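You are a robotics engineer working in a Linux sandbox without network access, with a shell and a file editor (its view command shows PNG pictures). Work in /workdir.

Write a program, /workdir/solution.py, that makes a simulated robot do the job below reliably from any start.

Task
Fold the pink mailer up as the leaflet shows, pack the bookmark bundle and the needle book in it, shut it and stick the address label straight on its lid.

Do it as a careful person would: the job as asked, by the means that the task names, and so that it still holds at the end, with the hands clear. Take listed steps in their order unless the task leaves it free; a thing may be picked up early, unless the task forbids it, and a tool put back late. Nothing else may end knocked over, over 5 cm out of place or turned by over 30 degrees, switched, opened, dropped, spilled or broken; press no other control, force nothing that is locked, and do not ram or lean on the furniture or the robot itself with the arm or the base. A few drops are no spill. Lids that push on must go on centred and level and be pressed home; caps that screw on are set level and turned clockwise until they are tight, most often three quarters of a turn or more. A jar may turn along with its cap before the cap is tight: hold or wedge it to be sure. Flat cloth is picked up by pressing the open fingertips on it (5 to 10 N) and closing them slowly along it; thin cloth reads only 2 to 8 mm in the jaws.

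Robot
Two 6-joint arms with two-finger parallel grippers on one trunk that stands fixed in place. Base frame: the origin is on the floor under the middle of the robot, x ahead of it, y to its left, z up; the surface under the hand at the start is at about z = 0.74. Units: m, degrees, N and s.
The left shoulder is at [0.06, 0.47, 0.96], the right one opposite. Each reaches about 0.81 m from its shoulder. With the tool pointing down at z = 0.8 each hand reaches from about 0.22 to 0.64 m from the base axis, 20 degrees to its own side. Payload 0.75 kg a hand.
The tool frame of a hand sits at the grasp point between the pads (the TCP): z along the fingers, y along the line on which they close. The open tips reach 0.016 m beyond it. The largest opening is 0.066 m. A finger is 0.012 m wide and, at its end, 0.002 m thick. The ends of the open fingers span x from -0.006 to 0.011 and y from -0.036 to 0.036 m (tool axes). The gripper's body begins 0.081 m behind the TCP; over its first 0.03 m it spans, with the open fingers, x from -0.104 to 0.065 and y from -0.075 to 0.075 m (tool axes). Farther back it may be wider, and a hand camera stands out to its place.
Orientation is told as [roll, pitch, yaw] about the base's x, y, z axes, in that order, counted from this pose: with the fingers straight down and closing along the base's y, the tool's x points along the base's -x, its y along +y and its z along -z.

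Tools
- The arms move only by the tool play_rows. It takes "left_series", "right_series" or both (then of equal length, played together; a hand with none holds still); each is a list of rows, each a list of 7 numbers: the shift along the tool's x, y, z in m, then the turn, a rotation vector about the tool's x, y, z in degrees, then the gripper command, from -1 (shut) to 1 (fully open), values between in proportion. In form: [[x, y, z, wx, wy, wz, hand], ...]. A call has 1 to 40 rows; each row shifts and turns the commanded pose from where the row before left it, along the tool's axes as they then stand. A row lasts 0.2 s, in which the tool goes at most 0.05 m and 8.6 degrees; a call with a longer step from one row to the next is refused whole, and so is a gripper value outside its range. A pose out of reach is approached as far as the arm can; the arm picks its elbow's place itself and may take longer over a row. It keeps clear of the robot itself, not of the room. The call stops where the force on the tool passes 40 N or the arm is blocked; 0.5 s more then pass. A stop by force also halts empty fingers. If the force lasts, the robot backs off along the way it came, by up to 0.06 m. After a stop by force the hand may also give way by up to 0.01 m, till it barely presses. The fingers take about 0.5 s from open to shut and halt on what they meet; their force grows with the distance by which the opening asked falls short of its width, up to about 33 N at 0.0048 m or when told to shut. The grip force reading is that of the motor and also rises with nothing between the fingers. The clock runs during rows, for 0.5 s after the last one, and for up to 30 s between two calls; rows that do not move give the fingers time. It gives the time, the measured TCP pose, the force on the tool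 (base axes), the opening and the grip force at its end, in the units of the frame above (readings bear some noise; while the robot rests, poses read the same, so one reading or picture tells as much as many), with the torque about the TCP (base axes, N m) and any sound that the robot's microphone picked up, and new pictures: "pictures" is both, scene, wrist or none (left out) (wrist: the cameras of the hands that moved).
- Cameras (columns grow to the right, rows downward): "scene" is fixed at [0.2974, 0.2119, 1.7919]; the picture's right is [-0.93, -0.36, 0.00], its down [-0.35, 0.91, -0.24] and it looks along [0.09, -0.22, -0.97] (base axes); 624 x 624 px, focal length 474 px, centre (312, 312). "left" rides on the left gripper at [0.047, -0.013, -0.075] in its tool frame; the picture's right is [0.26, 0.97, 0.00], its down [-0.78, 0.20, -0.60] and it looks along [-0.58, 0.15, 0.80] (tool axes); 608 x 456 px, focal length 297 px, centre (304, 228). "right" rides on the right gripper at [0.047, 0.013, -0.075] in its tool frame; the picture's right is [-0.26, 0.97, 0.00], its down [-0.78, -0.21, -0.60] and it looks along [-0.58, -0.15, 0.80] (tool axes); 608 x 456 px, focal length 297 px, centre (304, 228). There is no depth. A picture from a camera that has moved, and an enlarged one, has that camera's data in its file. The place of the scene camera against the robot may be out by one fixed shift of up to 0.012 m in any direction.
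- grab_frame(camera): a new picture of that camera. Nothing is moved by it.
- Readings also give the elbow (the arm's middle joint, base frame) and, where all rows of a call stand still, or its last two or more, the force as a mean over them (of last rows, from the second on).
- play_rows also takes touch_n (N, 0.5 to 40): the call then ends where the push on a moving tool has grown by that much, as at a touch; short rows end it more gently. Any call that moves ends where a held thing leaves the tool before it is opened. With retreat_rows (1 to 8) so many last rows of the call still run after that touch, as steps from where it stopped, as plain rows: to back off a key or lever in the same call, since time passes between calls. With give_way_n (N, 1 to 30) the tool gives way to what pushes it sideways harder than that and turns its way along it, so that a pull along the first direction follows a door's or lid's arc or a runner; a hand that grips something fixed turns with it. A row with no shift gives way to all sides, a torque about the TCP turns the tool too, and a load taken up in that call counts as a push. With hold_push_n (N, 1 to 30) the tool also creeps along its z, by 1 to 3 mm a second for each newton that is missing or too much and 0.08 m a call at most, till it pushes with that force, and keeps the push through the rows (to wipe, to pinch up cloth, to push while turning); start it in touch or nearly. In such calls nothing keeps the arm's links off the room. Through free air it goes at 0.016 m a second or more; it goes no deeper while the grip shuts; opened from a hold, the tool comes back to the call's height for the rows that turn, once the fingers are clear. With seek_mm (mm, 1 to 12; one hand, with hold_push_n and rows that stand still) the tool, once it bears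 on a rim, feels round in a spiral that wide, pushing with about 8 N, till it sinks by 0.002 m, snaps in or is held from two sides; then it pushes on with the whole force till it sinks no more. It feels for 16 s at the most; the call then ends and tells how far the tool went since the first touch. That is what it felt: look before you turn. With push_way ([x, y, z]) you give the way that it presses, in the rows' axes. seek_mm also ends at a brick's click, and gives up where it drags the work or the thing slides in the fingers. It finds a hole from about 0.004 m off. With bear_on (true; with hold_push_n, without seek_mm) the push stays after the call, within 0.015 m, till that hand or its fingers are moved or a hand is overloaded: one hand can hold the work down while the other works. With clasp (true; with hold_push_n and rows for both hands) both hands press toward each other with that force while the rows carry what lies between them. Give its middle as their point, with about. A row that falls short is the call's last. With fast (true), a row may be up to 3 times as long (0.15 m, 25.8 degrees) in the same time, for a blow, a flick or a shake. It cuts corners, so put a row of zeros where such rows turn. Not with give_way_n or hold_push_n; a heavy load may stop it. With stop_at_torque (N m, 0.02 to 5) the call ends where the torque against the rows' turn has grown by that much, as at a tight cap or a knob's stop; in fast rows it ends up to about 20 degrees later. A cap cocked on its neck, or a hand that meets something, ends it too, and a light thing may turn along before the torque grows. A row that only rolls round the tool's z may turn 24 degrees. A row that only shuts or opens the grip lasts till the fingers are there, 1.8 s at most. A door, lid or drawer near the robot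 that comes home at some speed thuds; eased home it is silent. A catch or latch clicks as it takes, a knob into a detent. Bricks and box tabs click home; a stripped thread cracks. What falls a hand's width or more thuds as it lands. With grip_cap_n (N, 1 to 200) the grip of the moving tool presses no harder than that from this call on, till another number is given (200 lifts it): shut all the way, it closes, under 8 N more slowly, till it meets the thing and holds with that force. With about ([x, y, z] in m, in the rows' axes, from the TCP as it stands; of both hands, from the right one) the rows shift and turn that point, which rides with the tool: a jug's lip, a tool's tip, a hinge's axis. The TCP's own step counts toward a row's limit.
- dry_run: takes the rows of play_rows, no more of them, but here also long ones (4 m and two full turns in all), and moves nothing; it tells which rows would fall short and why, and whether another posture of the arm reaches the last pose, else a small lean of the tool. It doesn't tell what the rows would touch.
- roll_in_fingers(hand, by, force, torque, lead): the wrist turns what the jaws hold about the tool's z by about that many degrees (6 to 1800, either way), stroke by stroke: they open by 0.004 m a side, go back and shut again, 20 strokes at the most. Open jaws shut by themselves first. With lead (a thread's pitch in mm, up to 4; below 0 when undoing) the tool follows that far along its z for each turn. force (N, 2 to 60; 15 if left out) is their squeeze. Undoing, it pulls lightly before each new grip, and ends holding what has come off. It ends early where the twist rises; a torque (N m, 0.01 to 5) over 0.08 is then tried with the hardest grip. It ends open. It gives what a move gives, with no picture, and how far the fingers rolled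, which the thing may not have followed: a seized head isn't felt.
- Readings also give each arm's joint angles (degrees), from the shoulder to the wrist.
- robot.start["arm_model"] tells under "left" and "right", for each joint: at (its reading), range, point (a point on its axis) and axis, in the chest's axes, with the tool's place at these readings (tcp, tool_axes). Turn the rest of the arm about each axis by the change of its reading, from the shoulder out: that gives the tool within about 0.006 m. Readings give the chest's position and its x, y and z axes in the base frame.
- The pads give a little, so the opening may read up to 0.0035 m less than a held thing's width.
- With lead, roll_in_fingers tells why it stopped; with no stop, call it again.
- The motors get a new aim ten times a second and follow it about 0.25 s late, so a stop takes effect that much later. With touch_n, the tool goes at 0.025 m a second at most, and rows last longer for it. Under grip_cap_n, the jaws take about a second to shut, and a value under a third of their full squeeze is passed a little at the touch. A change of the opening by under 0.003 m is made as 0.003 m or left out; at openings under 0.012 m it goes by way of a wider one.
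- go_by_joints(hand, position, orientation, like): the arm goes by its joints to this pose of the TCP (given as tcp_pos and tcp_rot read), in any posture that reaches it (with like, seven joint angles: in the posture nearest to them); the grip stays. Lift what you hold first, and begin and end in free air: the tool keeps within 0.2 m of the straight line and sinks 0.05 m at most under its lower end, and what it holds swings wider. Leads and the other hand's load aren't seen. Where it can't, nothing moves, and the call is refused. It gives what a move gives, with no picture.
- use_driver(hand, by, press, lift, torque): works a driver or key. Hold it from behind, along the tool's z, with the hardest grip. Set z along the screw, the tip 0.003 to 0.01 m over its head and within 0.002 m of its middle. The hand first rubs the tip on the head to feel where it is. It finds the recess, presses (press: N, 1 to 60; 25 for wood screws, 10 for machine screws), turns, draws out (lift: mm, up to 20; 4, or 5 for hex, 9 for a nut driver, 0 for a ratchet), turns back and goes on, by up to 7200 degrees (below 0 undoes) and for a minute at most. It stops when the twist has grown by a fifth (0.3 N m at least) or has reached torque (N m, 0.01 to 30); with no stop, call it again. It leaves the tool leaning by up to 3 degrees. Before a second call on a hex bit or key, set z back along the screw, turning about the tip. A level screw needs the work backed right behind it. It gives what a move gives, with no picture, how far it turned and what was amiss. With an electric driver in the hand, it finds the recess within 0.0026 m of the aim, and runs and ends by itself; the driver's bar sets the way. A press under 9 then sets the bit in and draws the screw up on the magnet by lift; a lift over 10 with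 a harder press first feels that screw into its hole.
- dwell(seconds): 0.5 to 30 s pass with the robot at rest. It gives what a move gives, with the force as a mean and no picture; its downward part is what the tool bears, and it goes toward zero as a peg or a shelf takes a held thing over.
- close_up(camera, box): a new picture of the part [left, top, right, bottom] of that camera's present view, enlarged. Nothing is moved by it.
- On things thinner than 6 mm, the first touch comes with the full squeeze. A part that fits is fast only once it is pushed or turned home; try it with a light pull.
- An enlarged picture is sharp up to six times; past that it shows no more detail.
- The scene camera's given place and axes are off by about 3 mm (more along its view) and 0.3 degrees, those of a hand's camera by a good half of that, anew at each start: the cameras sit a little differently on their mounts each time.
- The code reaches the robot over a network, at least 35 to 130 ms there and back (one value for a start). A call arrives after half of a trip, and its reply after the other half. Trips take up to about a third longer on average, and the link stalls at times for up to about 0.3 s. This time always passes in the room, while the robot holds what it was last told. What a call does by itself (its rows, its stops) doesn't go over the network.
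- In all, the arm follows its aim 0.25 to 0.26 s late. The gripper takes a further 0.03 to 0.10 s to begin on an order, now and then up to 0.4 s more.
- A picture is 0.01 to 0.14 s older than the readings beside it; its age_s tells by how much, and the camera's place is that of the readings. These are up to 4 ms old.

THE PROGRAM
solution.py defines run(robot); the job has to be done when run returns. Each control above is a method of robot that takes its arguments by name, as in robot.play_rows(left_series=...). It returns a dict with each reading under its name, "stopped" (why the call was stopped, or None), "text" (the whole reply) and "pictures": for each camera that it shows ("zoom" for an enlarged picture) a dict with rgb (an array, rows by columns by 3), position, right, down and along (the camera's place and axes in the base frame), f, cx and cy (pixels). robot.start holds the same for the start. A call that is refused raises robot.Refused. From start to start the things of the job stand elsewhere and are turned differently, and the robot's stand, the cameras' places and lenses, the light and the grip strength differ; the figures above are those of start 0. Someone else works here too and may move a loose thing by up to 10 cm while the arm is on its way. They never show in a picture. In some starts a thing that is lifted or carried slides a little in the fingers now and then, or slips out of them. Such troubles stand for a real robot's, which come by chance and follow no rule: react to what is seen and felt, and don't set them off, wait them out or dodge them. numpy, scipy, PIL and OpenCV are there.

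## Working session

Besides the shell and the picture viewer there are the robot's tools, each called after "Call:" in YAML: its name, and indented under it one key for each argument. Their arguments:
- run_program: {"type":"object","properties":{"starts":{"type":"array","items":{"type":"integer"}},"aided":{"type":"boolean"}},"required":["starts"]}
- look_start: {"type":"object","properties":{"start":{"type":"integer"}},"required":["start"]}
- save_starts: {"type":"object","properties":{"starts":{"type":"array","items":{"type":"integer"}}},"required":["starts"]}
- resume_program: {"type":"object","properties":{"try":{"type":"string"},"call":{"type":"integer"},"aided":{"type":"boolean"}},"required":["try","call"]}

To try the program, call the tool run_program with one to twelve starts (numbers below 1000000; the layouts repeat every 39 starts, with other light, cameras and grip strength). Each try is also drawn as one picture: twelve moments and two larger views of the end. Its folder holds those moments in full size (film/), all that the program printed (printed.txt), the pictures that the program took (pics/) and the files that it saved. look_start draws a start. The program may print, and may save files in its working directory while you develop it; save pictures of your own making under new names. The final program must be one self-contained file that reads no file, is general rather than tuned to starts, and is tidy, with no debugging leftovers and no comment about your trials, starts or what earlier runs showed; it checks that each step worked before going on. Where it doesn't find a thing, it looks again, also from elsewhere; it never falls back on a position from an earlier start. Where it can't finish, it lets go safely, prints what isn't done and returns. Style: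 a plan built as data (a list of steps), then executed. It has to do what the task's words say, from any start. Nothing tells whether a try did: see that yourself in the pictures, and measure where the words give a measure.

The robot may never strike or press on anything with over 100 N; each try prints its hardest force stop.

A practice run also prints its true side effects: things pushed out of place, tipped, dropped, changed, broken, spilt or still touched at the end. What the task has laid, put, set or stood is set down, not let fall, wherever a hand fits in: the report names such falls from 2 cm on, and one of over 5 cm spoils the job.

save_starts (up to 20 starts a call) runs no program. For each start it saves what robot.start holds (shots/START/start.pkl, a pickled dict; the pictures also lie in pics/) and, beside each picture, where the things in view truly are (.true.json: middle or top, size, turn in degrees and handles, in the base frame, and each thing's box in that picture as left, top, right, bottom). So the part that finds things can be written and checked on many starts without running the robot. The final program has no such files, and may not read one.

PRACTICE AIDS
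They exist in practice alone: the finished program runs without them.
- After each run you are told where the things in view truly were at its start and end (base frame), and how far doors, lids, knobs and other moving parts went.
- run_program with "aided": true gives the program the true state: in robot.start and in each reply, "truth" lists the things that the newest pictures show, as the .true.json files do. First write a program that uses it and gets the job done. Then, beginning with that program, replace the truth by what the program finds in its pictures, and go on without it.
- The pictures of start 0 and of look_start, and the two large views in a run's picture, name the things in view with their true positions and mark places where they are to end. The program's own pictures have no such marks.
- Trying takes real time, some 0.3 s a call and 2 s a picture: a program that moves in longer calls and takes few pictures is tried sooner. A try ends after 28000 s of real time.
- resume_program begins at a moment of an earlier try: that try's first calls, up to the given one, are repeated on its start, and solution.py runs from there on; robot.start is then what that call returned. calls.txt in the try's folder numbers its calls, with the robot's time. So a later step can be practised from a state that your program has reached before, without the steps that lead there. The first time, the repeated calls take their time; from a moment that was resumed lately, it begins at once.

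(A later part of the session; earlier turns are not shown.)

```bash
cd /workdir; cat dev/k1.py dev/m1.py
```

```text
import pickle
import re
import cv2
import numpy as np
from scipy.ndimage import map_coordinates
from scipy.optimize import least_squares
from scipy.spatial import cKDTree
from scipy.spatial.transform import Rotation
np.set_printoptions(precision=3,suppress=True,linewidth=160,legacy='1.25')
# All lengths in mm, all angles in degrees.
DOWN=np.diag([-1.,1,-1])
HANDS=('left','right')
def sd(a): return np.sin(np.radians(a))
def cd(a): return np.cos(np.radians(a))
def atan2d(y,x): return np.degrees(np.arctan2(y,x))
def wrap(a): return (a+180)%360-180
def unit(v): v=np.array(v,float); return v/np.linalg.norm(v)
def pose(p=(0,0,0),R=None):
    T=np.eye(4); T[:3,3]=p
    if R is not None: T[:3,:3]=R
    return T
def shift(x,y,z): return pose((x,y,z))
def Rx(a): c,s=cd(a),sd(a); return np.array([[1,0,0,0],[0,c,-s,0],[0,s,c,0],[0,0,0,1.]])
def Ry(a): c,s=cd(a),sd(a); return np.array([[c,0,s,0],[0,1,0,0],[-s,0,c,0],[0,0,0,1.]])
def Rz(a): c,s=cd(a),sd(a); return np.array([[c,-s,0,0],[s,c,0,0],[0,0,1,0],[0,0,0,1.]])
def rv(v): return cv2.Rodrigues(np.radians(np.array(v,float)))[0]
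def logR(R): return Rotation.from_matrix(R).as_rotvec(degrees=True)
def twist(x): return pose(x[:3],rv(x[3:6]))
def inv(T): return pose(-T[:3,:3].T@T[:3,3],T[:3,:3].T)
def at(T,p): return np.asarray(p,float)@T[:3,:3].T+T[:3,3]
def ortho(R): u,_,v=np.linalg.svd(R); return u@v
def between(A,B,t): return pose(A[:3,3]*(1-t)+B[:3,3]*t,A[:3,:3]@rv(t*logR(A[:3,:3].T@B[:3,:3])))
def apart(A,B): return np.linalg.norm(A[:3,3]-B[:3,3]),np.linalg.norm(logR(A[:3,:3].T@B[:3,:3]))
def aim(p,z,y):
    z=unit(z); y=unit(np.array(y,float)-z*np.dot(y,z)); return pose(p,np.c_[np.cross(y,z),y,z])
def read_pose(r,h): return pose(np.array(r[h+'_tcp_pos'])*1000,Rotation.from_euler('xyz',r[h+'_tcp_rot'],degrees=True).as_matrix()@DOWN)
SHOULDER={'left':np.array([60.,470,960]),'right':np.array([60.,-470,960])}
UPPER,ELBOW,FORE,HAND=300.,59.6,300.,199.8
LIMITS=np.array([[-175,175],[-104,70],[2,178],[-175,175],[-105,126],[-175,175.]])
def read_joints(r,h):
    s=-1 if h=='left' else 1
    return np.array(r[h+'_joint angles'])[[0,1,3,4,5,6]]*[s,1,1,s,1,s]
def links(h,q):
    """frames at shoulder (2), elbow, forearm, wrist, TCP"""
    A=pose(SHOULDER[h])@Rz(q[0]); B=A@Ry(q[1]); C=B@shift(ELBOW,0,UPPER)@Ry(q[2]); D=C@shift(0,0,FORE)@Rz(q[3]); E=D@Ry(q[4])
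    return A,B,C,D,E,E@Rz(q[5])@shift(0,0,HAND)
def fk(h,q): return links(h,q)[5]
def jacobian(h,q,p):
    L=links(h,q); ax=np.array([F[:3,k] for F,k in zip(L,(2,1,1,2,1,2))])
    return np.cross(ax,p-np.array([F[:3,3] for F in L])).T
def ik(h,T):
    """both wrist postures; None if too far"""
    w=T[:3,3]-HAND*T[:3,2]-SHOULDER[h]; r=np.hypot(w[0],w[1]); d=np.linalg.norm(w); u=np.hypot(UPPER,ELBOW); e=atan2d(ELBOW,UPPER)
    if d>u+FORE-.5: return []
    bend=np.degrees(np.arccos((d*d-u*u-FORE**2)/(2*u*FORE)))
    q1,q2,q3=atan2d(w[1],w[0]),atan2d(r,w[2])-atan2d(FORE*sd(bend),u+FORE*cd(bend))-e,bend+e
    R=(Rz(q1)@Ry(q2+q3))[:3,:3].T@T[:3,:3]
    a,b,c=atan2d(R[1,2],R[0,2]),atan2d(np.hypot(R[0,2],R[1,2]),R[2,2]),atan2d(R[2,1],-R[2,0])
    return [np.array([q1,q2,q3,a,b,c]),np.array([q1,q2,q3,wrap(a+180),-b,wrap(c+180)])]
def refine(h,T,q):
    for _ in range(3):
        L=links(h,q); F=L[5]; ax=np.array([A[:3,k] for A,k in zip(L,(2,1,1,2,1,2))])
        J=np.vstack([np.radians(jacobian(h,q,F[:3,3])),ax.T*3]); e=np.r_[T[:3,3]-F[:3,3],3*logR(T[:3,:3]@F[:3,:3].T)]
        q=q+np.linalg.solve(J.T@J+.05*np.eye(6),J.T@e)
    return q
FAKE=False
def hand(p,z,y,big,off=0):
    """fingers along z, closing along y, big camera toward big; the point off along y from the middle of the tips is at p"""
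    T=aim(p,z,y)@shift(0,-off,0)
    return T@Rz(180) if T[:3,0]@big>0 else T
def lean(t,az): return np.array([-sd(t)*cd(az),-sd(t)*sd(az),-cd(t)])
# ---------------------------------------------------------------- the arms
PLAY=np.array([.13,.60,.35,.12,.12,.10])
STIFF=np.radians([150,530,450,156,74,21.])*1000
TIP=shift(2.5,0,16)
class Trouble(Exception): pass
class OutOfReach(Trouble): pass
class Swing:
    def __init__(s,T,bend=0): s.T=T; s.bend=bend
class Joints:
    def __init__(s,q): s.q=q
class Push:
    def __init__(s,*F): s.F=np.array(F,float)
class To:
    def __init__(s,T,F=None,width=None): s.T=T; s.F=F; s.width=width
class Grip:
    def __init__(s,w,rows=3): s.w=w; s.rows=rows
class Arm:
    def __init__(s,h,r):
        s.h=h; s.off=np.zeros(6); s.mount=np.eye(4); s.sgn=np.zeros(6); s.F=np.zeros(3); s.width=66 if r[h+'_opening']>.06 else -5
        s.read(r); s.resync()
    def read(s,r): s.q=refine(s.h,read_pose(r,s.h),read_joints(r,s.h)); s.opening=r[s.h+'_opening']*1000
    def resync(s): s.qc=s.q.copy(); s.qd=s.q.copy(); s.F=np.zeros(3)
    def tip(s,q=None): return fk(s.h,(s.q if q is None else q)+s.off)@TIP
    def goal(s): return s.tip(s.qd)
    def solve(s,T,near,weight=(1,1,1,1,1,1)):
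        qs=[q-s.off for q in ik(s.h,T@inv(TIP))]
        qs=[q for q in qs if np.all(q>LIMITS[:,0]+1.5) and np.all(q<LIMITS[:,1]-1.5)]
        if not qs: raise OutOfReach(f'the {s.h} hand cannot reach {T[:3,3].round()}')
        return min(qs,key=lambda q:np.abs((q-near)*weight).sum())
    def swing(s,q,end):
        """postures from q to end, a row apart; the forearm rolls only while the wrist is bent"""
        t=np.linspace(0,1,101); fine=q+np.outer(t,end-q)
        k=np.cumsum(np.minimum(np.abs(fine[:,4]),20)**2+1); roll=q[3]+(end[3]-q[3])*(k-k[0])/(k[-1]-k[0])
        fine[:,5]+=fine[:,3]-roll; fine[:,3]=roll; fine[:,5]=np.clip(fine[:,5],-173,173)
        Ts=[s.tip(x) for x in fine[::10]]; d=np.array([apart(a,b) for a,b in zip(Ts,Ts[1:])])
        cost=np.r_[0,np.cumsum(np.max([d[:,0]/35,d[:,1]/6.5,np.abs(np.diff(fine[::10],axis=0)).max(1)/9],0))]+t[::10]*1e-6
        u=np.interp(np.linspace(0,cost[-1],int(cost[-1])+2)[1:],cost,t[::10])
        return np.array([np.interp(u,t,x) for x in fine.T]).T
    def plan(s,way,speed,turn):
        q,width,F=s.qd,s.width,s.F; out=[]
        for w in way:
            A=s.tip(q)
            if isinstance(w,Grip): width=w.w; out+=[(q,width,F)]*w.rows
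            elif isinstance(w,Push): out+=[(q,width,F+(w.F-F)*t) for t in (1/3,2/3,1)]; F=w.F
            elif isinstance(w,(Swing,Joints)):
                end=w.q if isinstance(w,Joints) else s.solve(w.T,np.array([0,0,0,0,w.bend*90,0]),(0,0,0,1,abs(w.bend)*100,.3))
                out+=[(x,width,F) for x in s.swing(q,end)]; q=end
            else:
                w=w if isinstance(w,To) else To(w); F0,w0=F,width
                d,a=apart(A,w.T); n=int(np.ceil(max(d/(speed*.2),a/(turn*.2),1))); t=0
                while t<1-1e-9:
                    dt=min(1/n,1-t)
                    while True:
                        nxt=s.solve(between(A,w.T,t+dt),q)
                        if np.abs(nxt-q).max()<9: break
                        dt/=2
                        if dt<.02/n: raise OutOfReach(f'the {s.h} wrist cannot follow to {w.T[:3,3].round()}')
                    t+=dt; q=nxt
                    if w.F is not None: F=F0*(1-t)+np.array(w.F)*t
                    if w.width is not None: width=w0*(1-t)+w.width*t
                    out.append((q,width,F))
        return out
    def rows(s,steps):
        """commands that lead the soft, sticky joints to the wanted angles and push"""
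        out=[]; s.expect=s.q.copy()
        for qd,width,F in steps:
            load=jacobian(s.h,qd+s.off,s.tip(qd)[:3,3]).T@F/STIFF
            d=np.where(np.abs(qd-s.qd)>.03,qd-s.qd,load) if F.any() else qd-s.expect
            moves=np.abs(d)>(.005 if F.any() else .03)
            s.sgn=np.where(moves,np.sign(d),s.sgn); s.expect=np.where(moves,qd,s.expect)
            qc=qd+PLAY*s.sgn+load; A,B=fk(s.h,s.qc),fk(s.h,qc); D=inv(A)@B
            k=min(1,48/(apart(A,B)[0]+1e-9),8.3/(apart(A,B)[1]+1e-9))
            if k<1: qc=s.qc+(qc-s.qc)*k*.97; D=inv(A)@fk(s.h,qc)
            out.append([*map(float,D[:3,3]/1000),*map(float,logR(D[:3,:3])),float(np.clip(width/33-1,-1,1))])
            s.qc,s.qd,s.F,s.width=qc,qd,F,width
        return out
    def force(s):
        w=1/(STIFF*(PLAY+.05)); J=jacobian(s.h,s.q+s.off,s.tip()[:3,3]).T*w[:,None]
        return np.linalg.solve(J.T@J+np.eye(3)/8**2,J.T@(STIFF*(s.qc-s.q-PLAY*s.sgn*.7)*w))
class Rig:
    def __init__(s,robot):
        s.robot=robot; s.arm={h:Arm(h,robot.start) for h in HANDS}; s.last=robot.start; s.n=0; s.scene=robot.start['pictures']['scene']
    def call(s,name,**k):
        r=getattr(s.robot,name)(**k); s.n+=1
        if 'time_s' in r and 'left_tcp_pos' in r:
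            s.last=r
            for a in s.arm.values(): a.read(r)
        if 'truth' in r: s.truth=r['truth']
        return r
    def play(s,steps,free=True,hold=0,**opt):
        n=max(map(len,steps.values()))+hold; steps={h:p+p[-1:]*(n-len(p)) for h,p in steps.items()}
        if FAKE: s.robot.watch(s,steps)
        k=0
        while k<n:
            r=s.call('play_rows',**{h+'_series':s.arm[h].rows(p[k:k+40]) for h,p in steps.items()},**opt)
            if 'short' in r['text']: print(s.n,[l[:150] for l in r['text'].split('\n') if 'short' in l])
            if r['stopped']:
                print('STOP',s.n,r['stopped'][:80]); done=int(re.search(r'row (\d+)',r['stopped']+' row 1')[1])
                if 'left the tool' not in r['stopped']:
                    for a in s.arm.values(): a.resync()
                    return r
                for a in s.arm.values(): a.qc=a.q.copy()
                idle={h+'_series':a.rows([(a.qd,a.width,a.F)]*2) for h,a in s.arm.items() if h not in steps}
                if idle: s.call('play_rows',**idle)
                k=min(k+done-1,n-1)
            else: k+=40
        for h in steps:
            a=s.arm[h]
            if (free is True or h in (free or ())) and not a.F.any(): a.qc=refine(h,fk(h,a.qc)@between(np.eye(4),inv(fk(h,a.expect))@fk(h,a.q),.7),a.qc)
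        return r
    def move(s,speed=60,turn=25,free=True,opt={},hold=0,**ways):
        return s.play({h:s.arm[h].plan(w,speed,turn) for h,w in ways.items()},free,hold,**opt)
    def settle(s,*hs): return s.move(**{h:[Grip(s.arm[h].width,2)] for h in hs})
    def together(s,ends,n):
        """both hands go straight to their ends in the same n rows"""
        steps={}
        for h,e in ends.items():
            a=s.arm[h]; q=a.qd; steps[h]=[]
            for t in np.linspace(0,1,n+1)[1:]:
                q=a.solve(between(a.goal(),e.T,t),q); steps[h].append((q,a.width,a.F if e.F is None else a.F*(1-t)+np.array(e.F)*t))
        return s.play(steps,False)
```

```bash
cd /workdir; cat dev/v1.py dev/d1.py dev/s1.py
```

```text
# ---------------------------------------------------------------- the mailer
TABLE=740; THICK=2.8
def mirrored(half): return half+[(-x,y) for x,y in half[::-1]]
EAR=[(87.4,54.5),(130.5,54.5),(134.6,58.8),(134.6,92.3),(109.5,106.7),(87.4,108.2)]
# name: parent, point on the crease, way from the crease into the panel, outline
PANELS={'base':(None,None,None,mirrored([(90.8,-51.5),(90.8,51.5)])),
 'front':('base',(0,-51.5),(0,-1),mirrored([(0.01,-99.3),(5.5,-100.8),(9.5,-104.8),(11,-110.3),(88,-110.3),(88,-51.5)])),
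 'back':('base',(0,51.5),(0,1),mirrored([(88,51.5),(88,110.5)])),
 'lid':('back',(0,110.5),(0,1),mirrored([(80,110.5),(80,209.9)])),
 'tuck':('lid',(0,209.9),(0,1),mirrored([(74.8,209.9),(74.8,241),(73,248.8),(68.2,255.8),(61.2,260.3),(53,262)]))}
for side,sg in(('R',1),('L',-1)):
    for name,parent,x,poly in[('front ear','front',87.4,[(x,-y) for x,y in EAR[::-1]]),('back ear','back',87.4,EAR),
      ('outer','base',90.8,[(90.8,-53),(149.8,-53),(149.8,53),(90.8,53)]),('top',side+' outer',149.8,[(149.8,-48.7),(156.6,-48.7),(156.6,48.7),(149.8,48.7)]),
      ('inner',side+' top',156.6,[(156.6,-48.4),(213.3,-45.6),(213.3,-10),(216.2,-8),(216.2,8),(213.3,10),(213.3,45.6),(156.6,48.4)]),
      ('wing','lid',79.5,[(79.5,112),(86.5,113.7),(94.7,117),(102.7,122.2),(112.7,131.6),(120.6,141.6),(129.1,155),(129.1,185.5),(79.5,203)])]:
        PANELS[side+' '+name]=(parent,(sg*x,0),(sg,0),[(sg*a,b) for a,b in poly][::sg])
def folded(name,folds):
    """takes points of the flat blank to where they are with these crease angles"""
    parent,p,d,_=PANELS[name]
    if parent is None: return np.eye(4)
    C=shift(*p,THICK/2)
    return folded(parent,folds)@C@pose(R=rv(folds.get(name,0)*np.array([d[1],-d[0],0])))@inv(C)
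HALF=[(0,-99.3),(5.5,-100.8),(9.5,-104.8),(11,-110.3),(88,-110.3),(88,-108.2),(109.5,-106.7),(134.6,-92.3),(134.6,-58.8),(130.5,-54.5),(130.5,-53),(150.3,-53),(150.3,-48.7),(213.3,-45.6),(213.3,-10),(216.2,-8),(216.2,8),(213.3,10),(213.3,45.6),(150.3,48.7),(150.3,53),(130.5,53),(130.5,54.5),(134.6,58.8),(134.6,92.3),(109.5,106.7),(88,108.2),(88,110.8),(86.5,113.7),(94.7,117),(102.7,122.2),(112.7,131.6),(120.6,141.6),(129.1,155),(129.1,185.5),(80,203),(80,210),(74.8,210),(74.8,241),(73,248.8),(68.2,255.8),(61.2,260.3),(53,262)]
OUT=np.array(mirrored(HALF)[:-1]); SLOT=np.array([(82,-10.7),(82,10.7),(86.3,10.7),(86.3,-10.7)])
def cam_pose(c): return pose(np.array(c['position'])*1000,ortho(np.c_[c['right'],c['down'],c['along']]))
def project(c,T,P):
    d=(P-T[:3,3])@T[:3,:3]; return d[...,:2]/np.maximum(d[...,2:],1)*c['f']+[c['cx']-.5,c['cy']-.5]
def samples(poly,step=1):
    P=[];D=[]; poly=np.array(poly,float)
    for a,b in zip(poly,np.roll(poly,-1,0)):
        l=np.linalg.norm(b-a); n=max(1,int(l/step)); t=(np.arange(n)+.5)/n
        P.append(a+np.outer(t,b-a)); D.append(np.tile((b-a)/l,(n,1)))
    return np.vstack(P),np.vstack(D)
def edge_points(rgb):
    im=cv2.GaussianBlur(rgb.astype('f4'),(0,0),1.0); F=im[...,0]-im[...,1]; S=im.sum(2)+30; H=F/S
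    gx=cv2.Sobel(F,cv2.CV_32F,1,0)/8; gy=cv2.Sobel(F,cv2.CV_32F,0,1)/8; g=np.hypot(gx,gy)
    v,u=np.nonzero(g>6); n=-np.c_[gx[v,u],gy[v,u]]/g[v,u][:,None]; p=np.c_[u,v].astype(float)
    get=lambda I,q: map_coordinates(I,[q[:,1],q[:,0]],order=1,mode='nearest')
    a,b,c=get(g,p-n),g[v,u],get(g,p+n); k=(b>=a)&(b>c)
    p=p+n*(0.5*(a-c)/np.minimum(a-2*b+c,-1e-6))[:,None]
    k&=(get(H,p-3*n)>0.04)&(get(H,p+3.5*n)<-0.04)&(get(S,p-3*n)>250)
    return p[k],n[k]
def fit_flat(c,T0,M):
    p,n=edge_points(c['rgb'])
    P,D=map(np.vstack,zip(*[samples(x) for x in (OUT,SLOT,(SLOT*[-1,1])[::-1])]))
    P=at(M,np.c_[P,0*P[:,0]+2.6]); D=np.c_[D,0*D[:,0]]@M[:3,:3].T
    x=np.zeros(6); mk=lambda x:T0@twist(x)
    for s in [25,25,20,15,10,8,6,4,3,2,1.5,1,1,.7,.7,.7]:
        T=mk(x); u=project(c,T,P); t=project(c,T,P+.1*D)-u; t/=np.linalg.norm(t,axis=1)[:,None]+1e-12; N=np.c_[-t[:,1],t[:,0]]
        W=3*s+4
        d,j=cKDTree(np.c_[u,N*W]).query(np.c_[p,n*W])
        res=lambda x:((project(c,mk(x),P[j])-p)*N[j]).sum(1)
        r=res(x); w=1/(1+(r/s)**2)**2*(d<4*s+3)
        J=np.stack([(res(x+1e-3*e)-r)/1e-3 for e in np.eye(6)],1)
        pr=np.diag(1/np.array([10]*3+[4]*3)**2)*(5*s)**2
        x=x-np.linalg.solve(J.T@(w[:,None]*J)+pr,J.T@(w*r)+pr@x)
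    return mk(x),w.mean(),np.linalg.inv(J.T@(w[:,None]*J)+1e-6*np.eye(6))
# ---------------------------------------------------------------- dev helpers
NAMES={'front':'front wall','back':'back wall','lid':'lid','tuck':'tuck flap'}
for s_,n_ in(('R','right'),('L','left')):
    for a_,b_ in(('front ear','front ear'),('back ear','back ear'),('outer','outer wall'),('top','wall top'),('inner','inner wall'),('wing','lid wing')): NAMES[s_+' '+a_]=n_+' '+b_
def mailer_truth(tr):
    m={x['name']:x for x in tr}['pink mailer']; return shift(m['centre'][0]*1000,m['centre'][1]*1000,TABLE)@Rz(m['yaw'])
def calibrate(rig,M):
    if FAKE: return M
    views=[]
    for (X,Y,Z,tilt,yaw,pit) in [(130,20,120,10,0,0),(110,-30,110,35,10,25),(120,60,130,25,70,10),(140,0,100,20,-35,20)]:
        r=rig.move(**{h:[Swing(pose(at(M,(-sg*X,Y,Z)),(Rx(-sg*tilt)@Ry(pit)@Rz(-sg*yaw))[:3,:3]@DOWN))] for h,sg in zip(HANDS,(1,-1))},hold=3,opt=dict(pictures='wrist'))
        for h in HANDS:
            c=r['pictures'][h]; T,w,cov=fit_flat(c,cam_pose(c),M)
            if w>.4: views.append((h,rig.arm[h].q.copy(),inv(read_pose(r,h))@cam_pose(c),T,cov))
            else: print('bad view',h,w)
    def err(x,v):
        h,q,C,T,cov=v; y=x[:12] if h=='left' else x[12:24]
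        D=inv(fk(h,q+y[:6])@C@twist(y[6:]))@M@shift(x[24],x[25],0)@Rz(x[26])@inv(M)@T
        return np.r_[D[:3,3],logR(D[:3,:3])]
    W=[np.linalg.cholesky(np.linalg.inv(v[4]+np.diag([.5]*3+[.09]*3)**2)).T for v in views]
    sig=np.r_[np.tile([.4,.4,.5,1,1,4,1.5,1.5,1.5,.17,.17,.17],2),.5,.5,.35]
    x=least_squares(lambda x:np.r_[np.concatenate([w@err(x,v) for w,v in zip(W,views)]),x/sig],np.zeros(27),x_scale=sig).x
    for h,y in zip(HANDS,(x[:12],x[12:24])): rig.arm[h].off=y[:6]; rig.arm[h].mount=twist(y[6:])
    return M@shift(x[24],x[25],0)@Rz(x[26])
def snap(rig,M,name,c=(0,20,30),w=150):
    if FAKE: return
    cam=rig.scene; p=at(M,c); T=cam_pose(cam); u=project(cam,T,p); k=w*cam['f']/at(inv(T),p)[2]
    r=rig.call('close_up',camera='scene',box=[int(np.clip(v,0,624)) for v in (u[0]-k,u[1]-k,u[0]+k,u[1]+k)])
    cv2.imwrite(f's{rig.n:03d}_{name}.png',r['pictures']['zoom']['rgb'][...,::-1])
def angles(rig,*names):
    if FAKE: return ''
    t={}
    for cam in('scene','left','right'):
        rig.call('grab_frame',camera=cam); t.update({x['name']:x for x in rig.truth})
        if names and all('pink mailer '+NAMES[n] in t for n in names): break
    rig.true={n:t['pink mailer '+v]['now'] for n,v in NAMES.items() if 'pink mailer '+v in t}; m=t.get('pink mailer',{})
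    if m: rig.trueM=mailer_truth([m])
    ab=lambda n:''.join(w[0] for w in n.split()).upper() if ' ' in n else n
    return ' '.join(f"{ab(n)}={v:.0f}" for n,v in rig.true.items() if (n in names if names else abs(v)>1.5))+(f" @{(np.array(m['centre'])*1000).round().astype(int)}{m['yaw']:.0f}" if m else '')
def mark(rig,name,**k):
    pickle.dump(dict(rig={n:v for n,v in rig.__dict__.items() if n not in('robot','arm','last')},arm={h:a.__dict__ for h,a in rig.arm.items()},**k),open(('tmp/' if FAKE else '')+name+'.pkl','wb')); FAKE or print('mark',name,rig.n)
def resume(robot,path):
    d=pickle.load(open('/workdir/runs/'+path+'.pkl','rb'))
    rig=Rig.__new__(Rig); rig.__dict__.update(d['rig']); rig.robot=robot; rig.last=robot.start; rig.arm={}
    for h in HANDS: a=rig.arm[h]=Arm.__new__(Arm); a.__dict__.update(d['arm'][h])
    if FAKE:
        robot.rig=rig; robot.folds=dict(rig.folds); robot.M=rig.M; robot.play_rows(left_series=0,right_series=0)
    return rig,d
def true_M(rig):
    if not FAKE:
        angles(rig,'back'); D=inv(rig.M)@rig.trueM; return D[:2,3].round(),round(atan2d(D[1,0],D[0,0]))
def things_from(truth):
    o={}
    for t in truth:
        c=np.array(t.get('centre',t.get('top',[0,0,0])))*1000; T=shift(c[0],c[1],TABLE)@Rz(t.get('yaw',0))
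        if t['name']=='address label': o['feeder']=(T@shift(0,36,38),np.array([60,71,38]))
        if t['name']=='white order tray': o['tray']=(T@shift(0,0,10),np.array([85,115,11]))
    return o
# ---------------------------------------------------------------- room for the hands
def box_points(x,y,z):
    return np.array(np.meshgrid(*[np.linspace(a,b,int((b-a)/15)+2) for a,b in(x,y,z)])).reshape(3,-1).T
HULL=np.vstack([box_points((-32,20),(-77,77),(-117,-88)),box_points((20,62),(-30,30),(-108,-83)),box_points((-122,-60),(-27,27),(-155,-110)),box_points((-33,33),(-33,33),(-235,-117))])
PLATFORM=(shift(-130,0,825),np.array([300,700,40]))
def box_distance(T,half,P):
    d=np.abs(at(inv(T),P))-half; return (np.linalg.norm(np.maximum(d,0),axis=1)+np.minimum(d.max(1),0)).min()
def ease(rig,h,poses):
    """how well a hand can go through these poses, and the way its wrist has to bend for that"""
    path=[between(A,B,t) for A,B in zip(poses,poses[1:]) for t in(0,.25,.5,.75)]+poses[-1:]
    qs=[ik(h,T@inv(TIP)) for T in path]
    if not all(qs): return -99,0
    q=np.array(qs)-rig.arm[h].off
    free=np.min([np.minimum(q-LIMITS[:,0],LIMITS[:,1]-q).min(2),np.abs(q[...,4])-10,(q[...,2]-25)/2],0).min(0)
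    free[np.abs(np.diff(q,axis=0,prepend=q[:1])).max((0,2))>90]=-50
    P=np.vstack([at(T,HULL) for T in path[::2]])
    return min(2*free.max(),*[box_distance(*b,P) for b in(PLATFORM,*rig.things.values())]),(1,-1)[free.argmax()]
def choose(rig,h,options,poses,enough=16):
    """the first option that leaves enough room, else the best: its rating, itself and the wrist's bend"""
    best=(-999,None,0)
    for o in options:
        score,bend=ease(rig,h,poses(o))
        if score>=enough: return enough,o,bend
        if score>best[0]: best=score,o,bend
    return best
# ---------------------------------------------------------------- folding
SIDE={'left':-1,'right':1}; OTHER={'left':'right','right':'left'}
EX,EY,EZ=np.eye(3)
def posed(F,sg,p,z,y,big,off=0):
    m=np.array([sg,1,1]); return F@hand(m*p,m*z,m*y,m*big,off)
def stand(M,sg,p,tilt,az,roll):
    """shut fingers on p, leaning toward az (0: their own side, 90: the lid), the big camera turned by roll from the upper side toward the lid"""
    z=lean(tilt,az); top=np.array([-cd(tilt)*cd(az),-cd(tilt)*sd(az),sd(tilt)]); big=cd(roll)*top+sd(roll)*np.array([-sd(az),cd(az),0])
    T=posed(M,sg,np.array(p,float),z,np.cross(z,big),big)
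    return up(T,np.abs(T[2,:2])@[5.8,2.2])
def up(T,dz): return shift(0,0,dz)@T
def back(T,d): return T@shift(0,0,-d)
def moment(length,angle): return .08*length*min(angle,.45*angle+4.4)
def press(rig,h,T,force=25,bend=0):
    """shut fingers come down on the card at T and stay there"""
    travel(rig,h,up(T,40),bend,0,[up(T,8)],speed=100); rig.settle(h)
    rig.move(**{h:[T,Push(0,0,-force)]},speed=20,free=False)
def let_up(rig,h,*then):
    rig.move(**{h:[Push(0,0,0),back(rig.arm[h].goal(),25),*then]},speed=100,free=False)
def pry_pose(M,sg,edge,out,span,big,side,t,w):
    T=posed(M,sg,np.array([*edge,2.6])-span*out,(sd(t)*out-cd(t)*EZ)*cd(side)+sd(side)*big,cd(t)*out+sd(t)*EZ,big,-w/2)
    return T@shift(-5.8*np.sign(side),0,0)
def pry(rig,h,name,P,span,grip,angle,bend):
    """one fingertip stands beside the crease, the other takes the cut edge and lifts it"""
    a=rig.arm[h]; w=min(66,span+9)
    travel(rig,h,up(P(-2,w),40),bend,w,[up(P(-2,w),8)],speed=100); rig.settle(h)
    rig.move(**{h:[P(-2,w),Push(0,0,-2*grip-4)]},speed=20,free=False); rig.held={h:span}; e=(inv(P(-2,w))@a.tip())[:3,3].round(1)
    rig.move(**{h:[To(P(-2,span+1),None,0),Grip(0,8)]},free=False,opt=dict(grip_cap_n=grip)); w0=a.opening
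    if w0<span-7 and not FAKE: raise Trouble('pry missed %s %s'%(w0,e))
    a.qd=a.solve(P(-2,w0),a.qd); rig.folds[name]=angle
    rig.move(**{h:[P(angle,w0)]},turn=15,free=False,hold=2); w1=a.opening; x=angles(rig,name); rig.held={}; rig.folds[name]=.55*(angle-8)
    rig.move(**{h:[Grip(66),Push(0,0,0),up(P(angle,w0),40)]},free=False,opt=dict(grip_cap_n=200))
    print('pry',name,e,round(w0,1),round(w1,1),x,angles(rig,name))
def wall_pose(M,sg,wall,angle,X,r,Z,slope,phi,w):
    """the pad that lies behind a wall: its tip at X, r from the crease and Z into the card"""
    v=EY*(1 if wall=='back' else -1); F=M@folded(wall,{wall:angle})
    z=-cd(slope)*(cd(phi)*EX+sd(phi)*v)-sd(slope)*EZ
    return posed(F,sg,X*EX+(51.5+r)*v+Z*EZ,z,EZ,v-.3*EX,-w/2)
def lag(a,n):
    """the push along n that the arm lacks to be where it should"""
    J=n@jacobian(a.h,a.q+a.off,a.tip()[:3,3]); return n@(a.goal()-a.tip())[:3,3]/np.radians(J@(J/STIFF))
def swing_wall(rig,h,wall,keys,down=0,rest=None,across=0):
    a=rig.arm[h]; v=1 if wall=='back' else -1
    for k in keys:
        R=(rig.M@folded(wall,{wall:k[0]}))[:3,:3]; rig.folds[wall]=k[0]; rig.tag='%s%d'%(wall,k[0])
        need=(moment(176,k[0])+np.interp(k[0],[122,138,158],[0,200,500] if wall=='back' else [0,0,300]) if rest is None else 14*(k[0]-rest))/k[2]
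        rig.move(**{h:[To(wall_pose(rig.M,SIDE[h],wall,*k),R@[-SIDE[h]*across*need*sd(k[0])**2,-v*down,need+a.extra+1e-3],None if a.width<=0 else k[-1])]},speed=40,turn=15,free=False)
        a.extra=np.clip(a.extra+.8*lag(a,R[:,2]),-3,8)
        k[0]%2 or print(k[0],round(a.extra,1),angles(rig,wall,'back','lid','LR'[h=='right']+' '+wall+' ear'),(rig.M[:3,:3].T@a.force()).round(),round(a.opening,1))
LIFT=[(0,135,116,2,42,-12,66),(0,118,116,2,42,-12,66),(2,68,110,3,36,-10,66),(15,68,100,-3,26,-4,66),(30,72,82,0,12,8,66),(45,72,66,0,4,20,50),(60,72,53,0,0,28,20)]
STANDS=[((10,-5,3),35,-30,0),((10,-5,3),45,-20,0),((15,0,3),25,15,-30),((0,12,3),15,-15,30),((0,24,3),25,-30,30),((0,24,3),15,-60,0)]
def pinched(angle,slope=0,phi=28): return angle,72,53,0,slope,phi,2.8
def park(rig,h):
    travel(rig,h,stand(shift(330,0,TABLE)@Rz(-90),SIDE[h],(290,0,200),15,30,90),1)
def raise_back(rig,goal):
    M=rig.M; plans=[]
    for h in HANDS:
        sg=SIDE[h]; prying=lambda side:lambda t,w:pry_pose(M,sg,(129.1,168),EX,56,EY,side,t,w)
        p=choose(rig,h,(0,15,25,35),lambda side:[up(prying(side)(0,60),70),prying(side)(0,60),prying(side)(26,55)])
        l=choose(rig,h,[0],lambda _:[wall_pose(M,sg,'back',*k) for k in LIFT]+[wall_pose(goal,sg,'back',*pinched(t)) for t in(60,100,135)])
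        s=choose(rig,OTHER[h],[(k,((0,-10,3),35,-75,roll)) for k in STANDS for roll in(110,-90)],lambda k:[up(stand(M,-sg,*k[0]),70),stand(M,-sg,*k[0]),stand(goal,-sg,*k[1])])
        plans.append((min(p[0],l[0],s[0])-p[1]/20,h,p,l,s))
    score,h,p,l,s=max(plans,key=lambda x:x[0]); o=OTHER[h]; sg=SIDE[h]; a=rig.arm[h]; print(round(score),h,*[(round(x[0]),*x[1:]) for x in(p,l,s)])
    rig.tag='park'; park(rig,o)
    rig.tag='pry'; pry(rig,h,'LR'[h=='right']+' wing',lambda t,w:pry_pose(M,sg,(129.1,168),EX,56,EY,p[1],t,w),56,6,24,p[2])
    T=wall_pose(M,sg,'back',*LIFT[0])
    rig.tag='near'; travel(rig,h,up(T,60),l[2])
    rig.tag='hold'; press(rig,o,stand(M,-sg,*s[1][0]),18,s[2]); print('moved',true_M(rig),at(inv(M),rig.arm[o].tip()[:3,3]).round(1))
    rig.tag='under'; rig.move(**{h:[up(T,6)]}); rig.settle(h); a.extra=0; a.width=66; mark(rig,'under')
    swing_wall(rig,h,'back',LIFT)
    if not FAKE and rig.true['back']<40: return
    rig.held={h:2.8}; rig.folds['LR'[h=='right']+' wing']=0
    rig.move(**{h:[To(wall_pose(M,sg,'back',*pinched(60)),None,4),Grip(0,5)]},speed=10,free=False); mark(rig,'pinched',h=h)
    return h,s[1][1]
def slide(rig,h,k,goal):
    M=rig.M; o=OTHER[h]; sg=SIDE[h]; a,b=rig.arm[h],rig.arm[o]
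    rig.tag='slide'; rig.M=goal
    ends={h:To(goal@inv(M)@a.goal(),goal[:3,:3]@M[:3,:3].T@a.F),o:To(stand(goal,-sg,*k),(0,0,-12))}
    rig.move(**{o:[Push(0,0,-12)]},free=False); rig.together(ends,30); rig.move(**{o:[Push(0,0,-27)]},free=False)
    rig.move(**{h:[Grip(20)]},free=False); rig.held={}
    print('slid',true_M(rig),(inv(goal)@a.tip()@inv(wall_pose(np.eye(4),sg,'back',*pinched(60))))[:3,3].round(),at(inv(goal),b.tip()[:3,3]).round(1))
    if not FAKE: rig.M=rig.trueM
OVER=[(61,72,50,0,0,25,20),(80,72,50,0,0,25,20),(101,72,50,0,-8,25,24),(119,72,50,0,-16,25,28),(130,72,50,0,-24,20,28),(141,72,50,0,-34,15,28),(150,72,50,0,-44,10,28),(157,72,50,0,-49,5,28),(158,72,50,0,-49,5,28)]
def overfold_back(rig,h):
    sg=SIDE[h]; a=rig.arm[h]; a.extra=0
    swing_wall(rig,h,'back',OVER,3); rig.call('dwell',seconds=30); a.extra=0
    swing_wall(rig,h,'back',[(125,72,50,0,-22,20,34),(91,72,50,0,-8,25,38)],0,88)
    rig.tag='out'; T=wall_pose(rig.M,sg,'back',86,72,50,-22,-8,25,44); rig.move(**{h:[To(T,(0,0,0),44),back(T,100)]},free=False); print(angles(rig)); mark(rig,'backdone',h=h)
```

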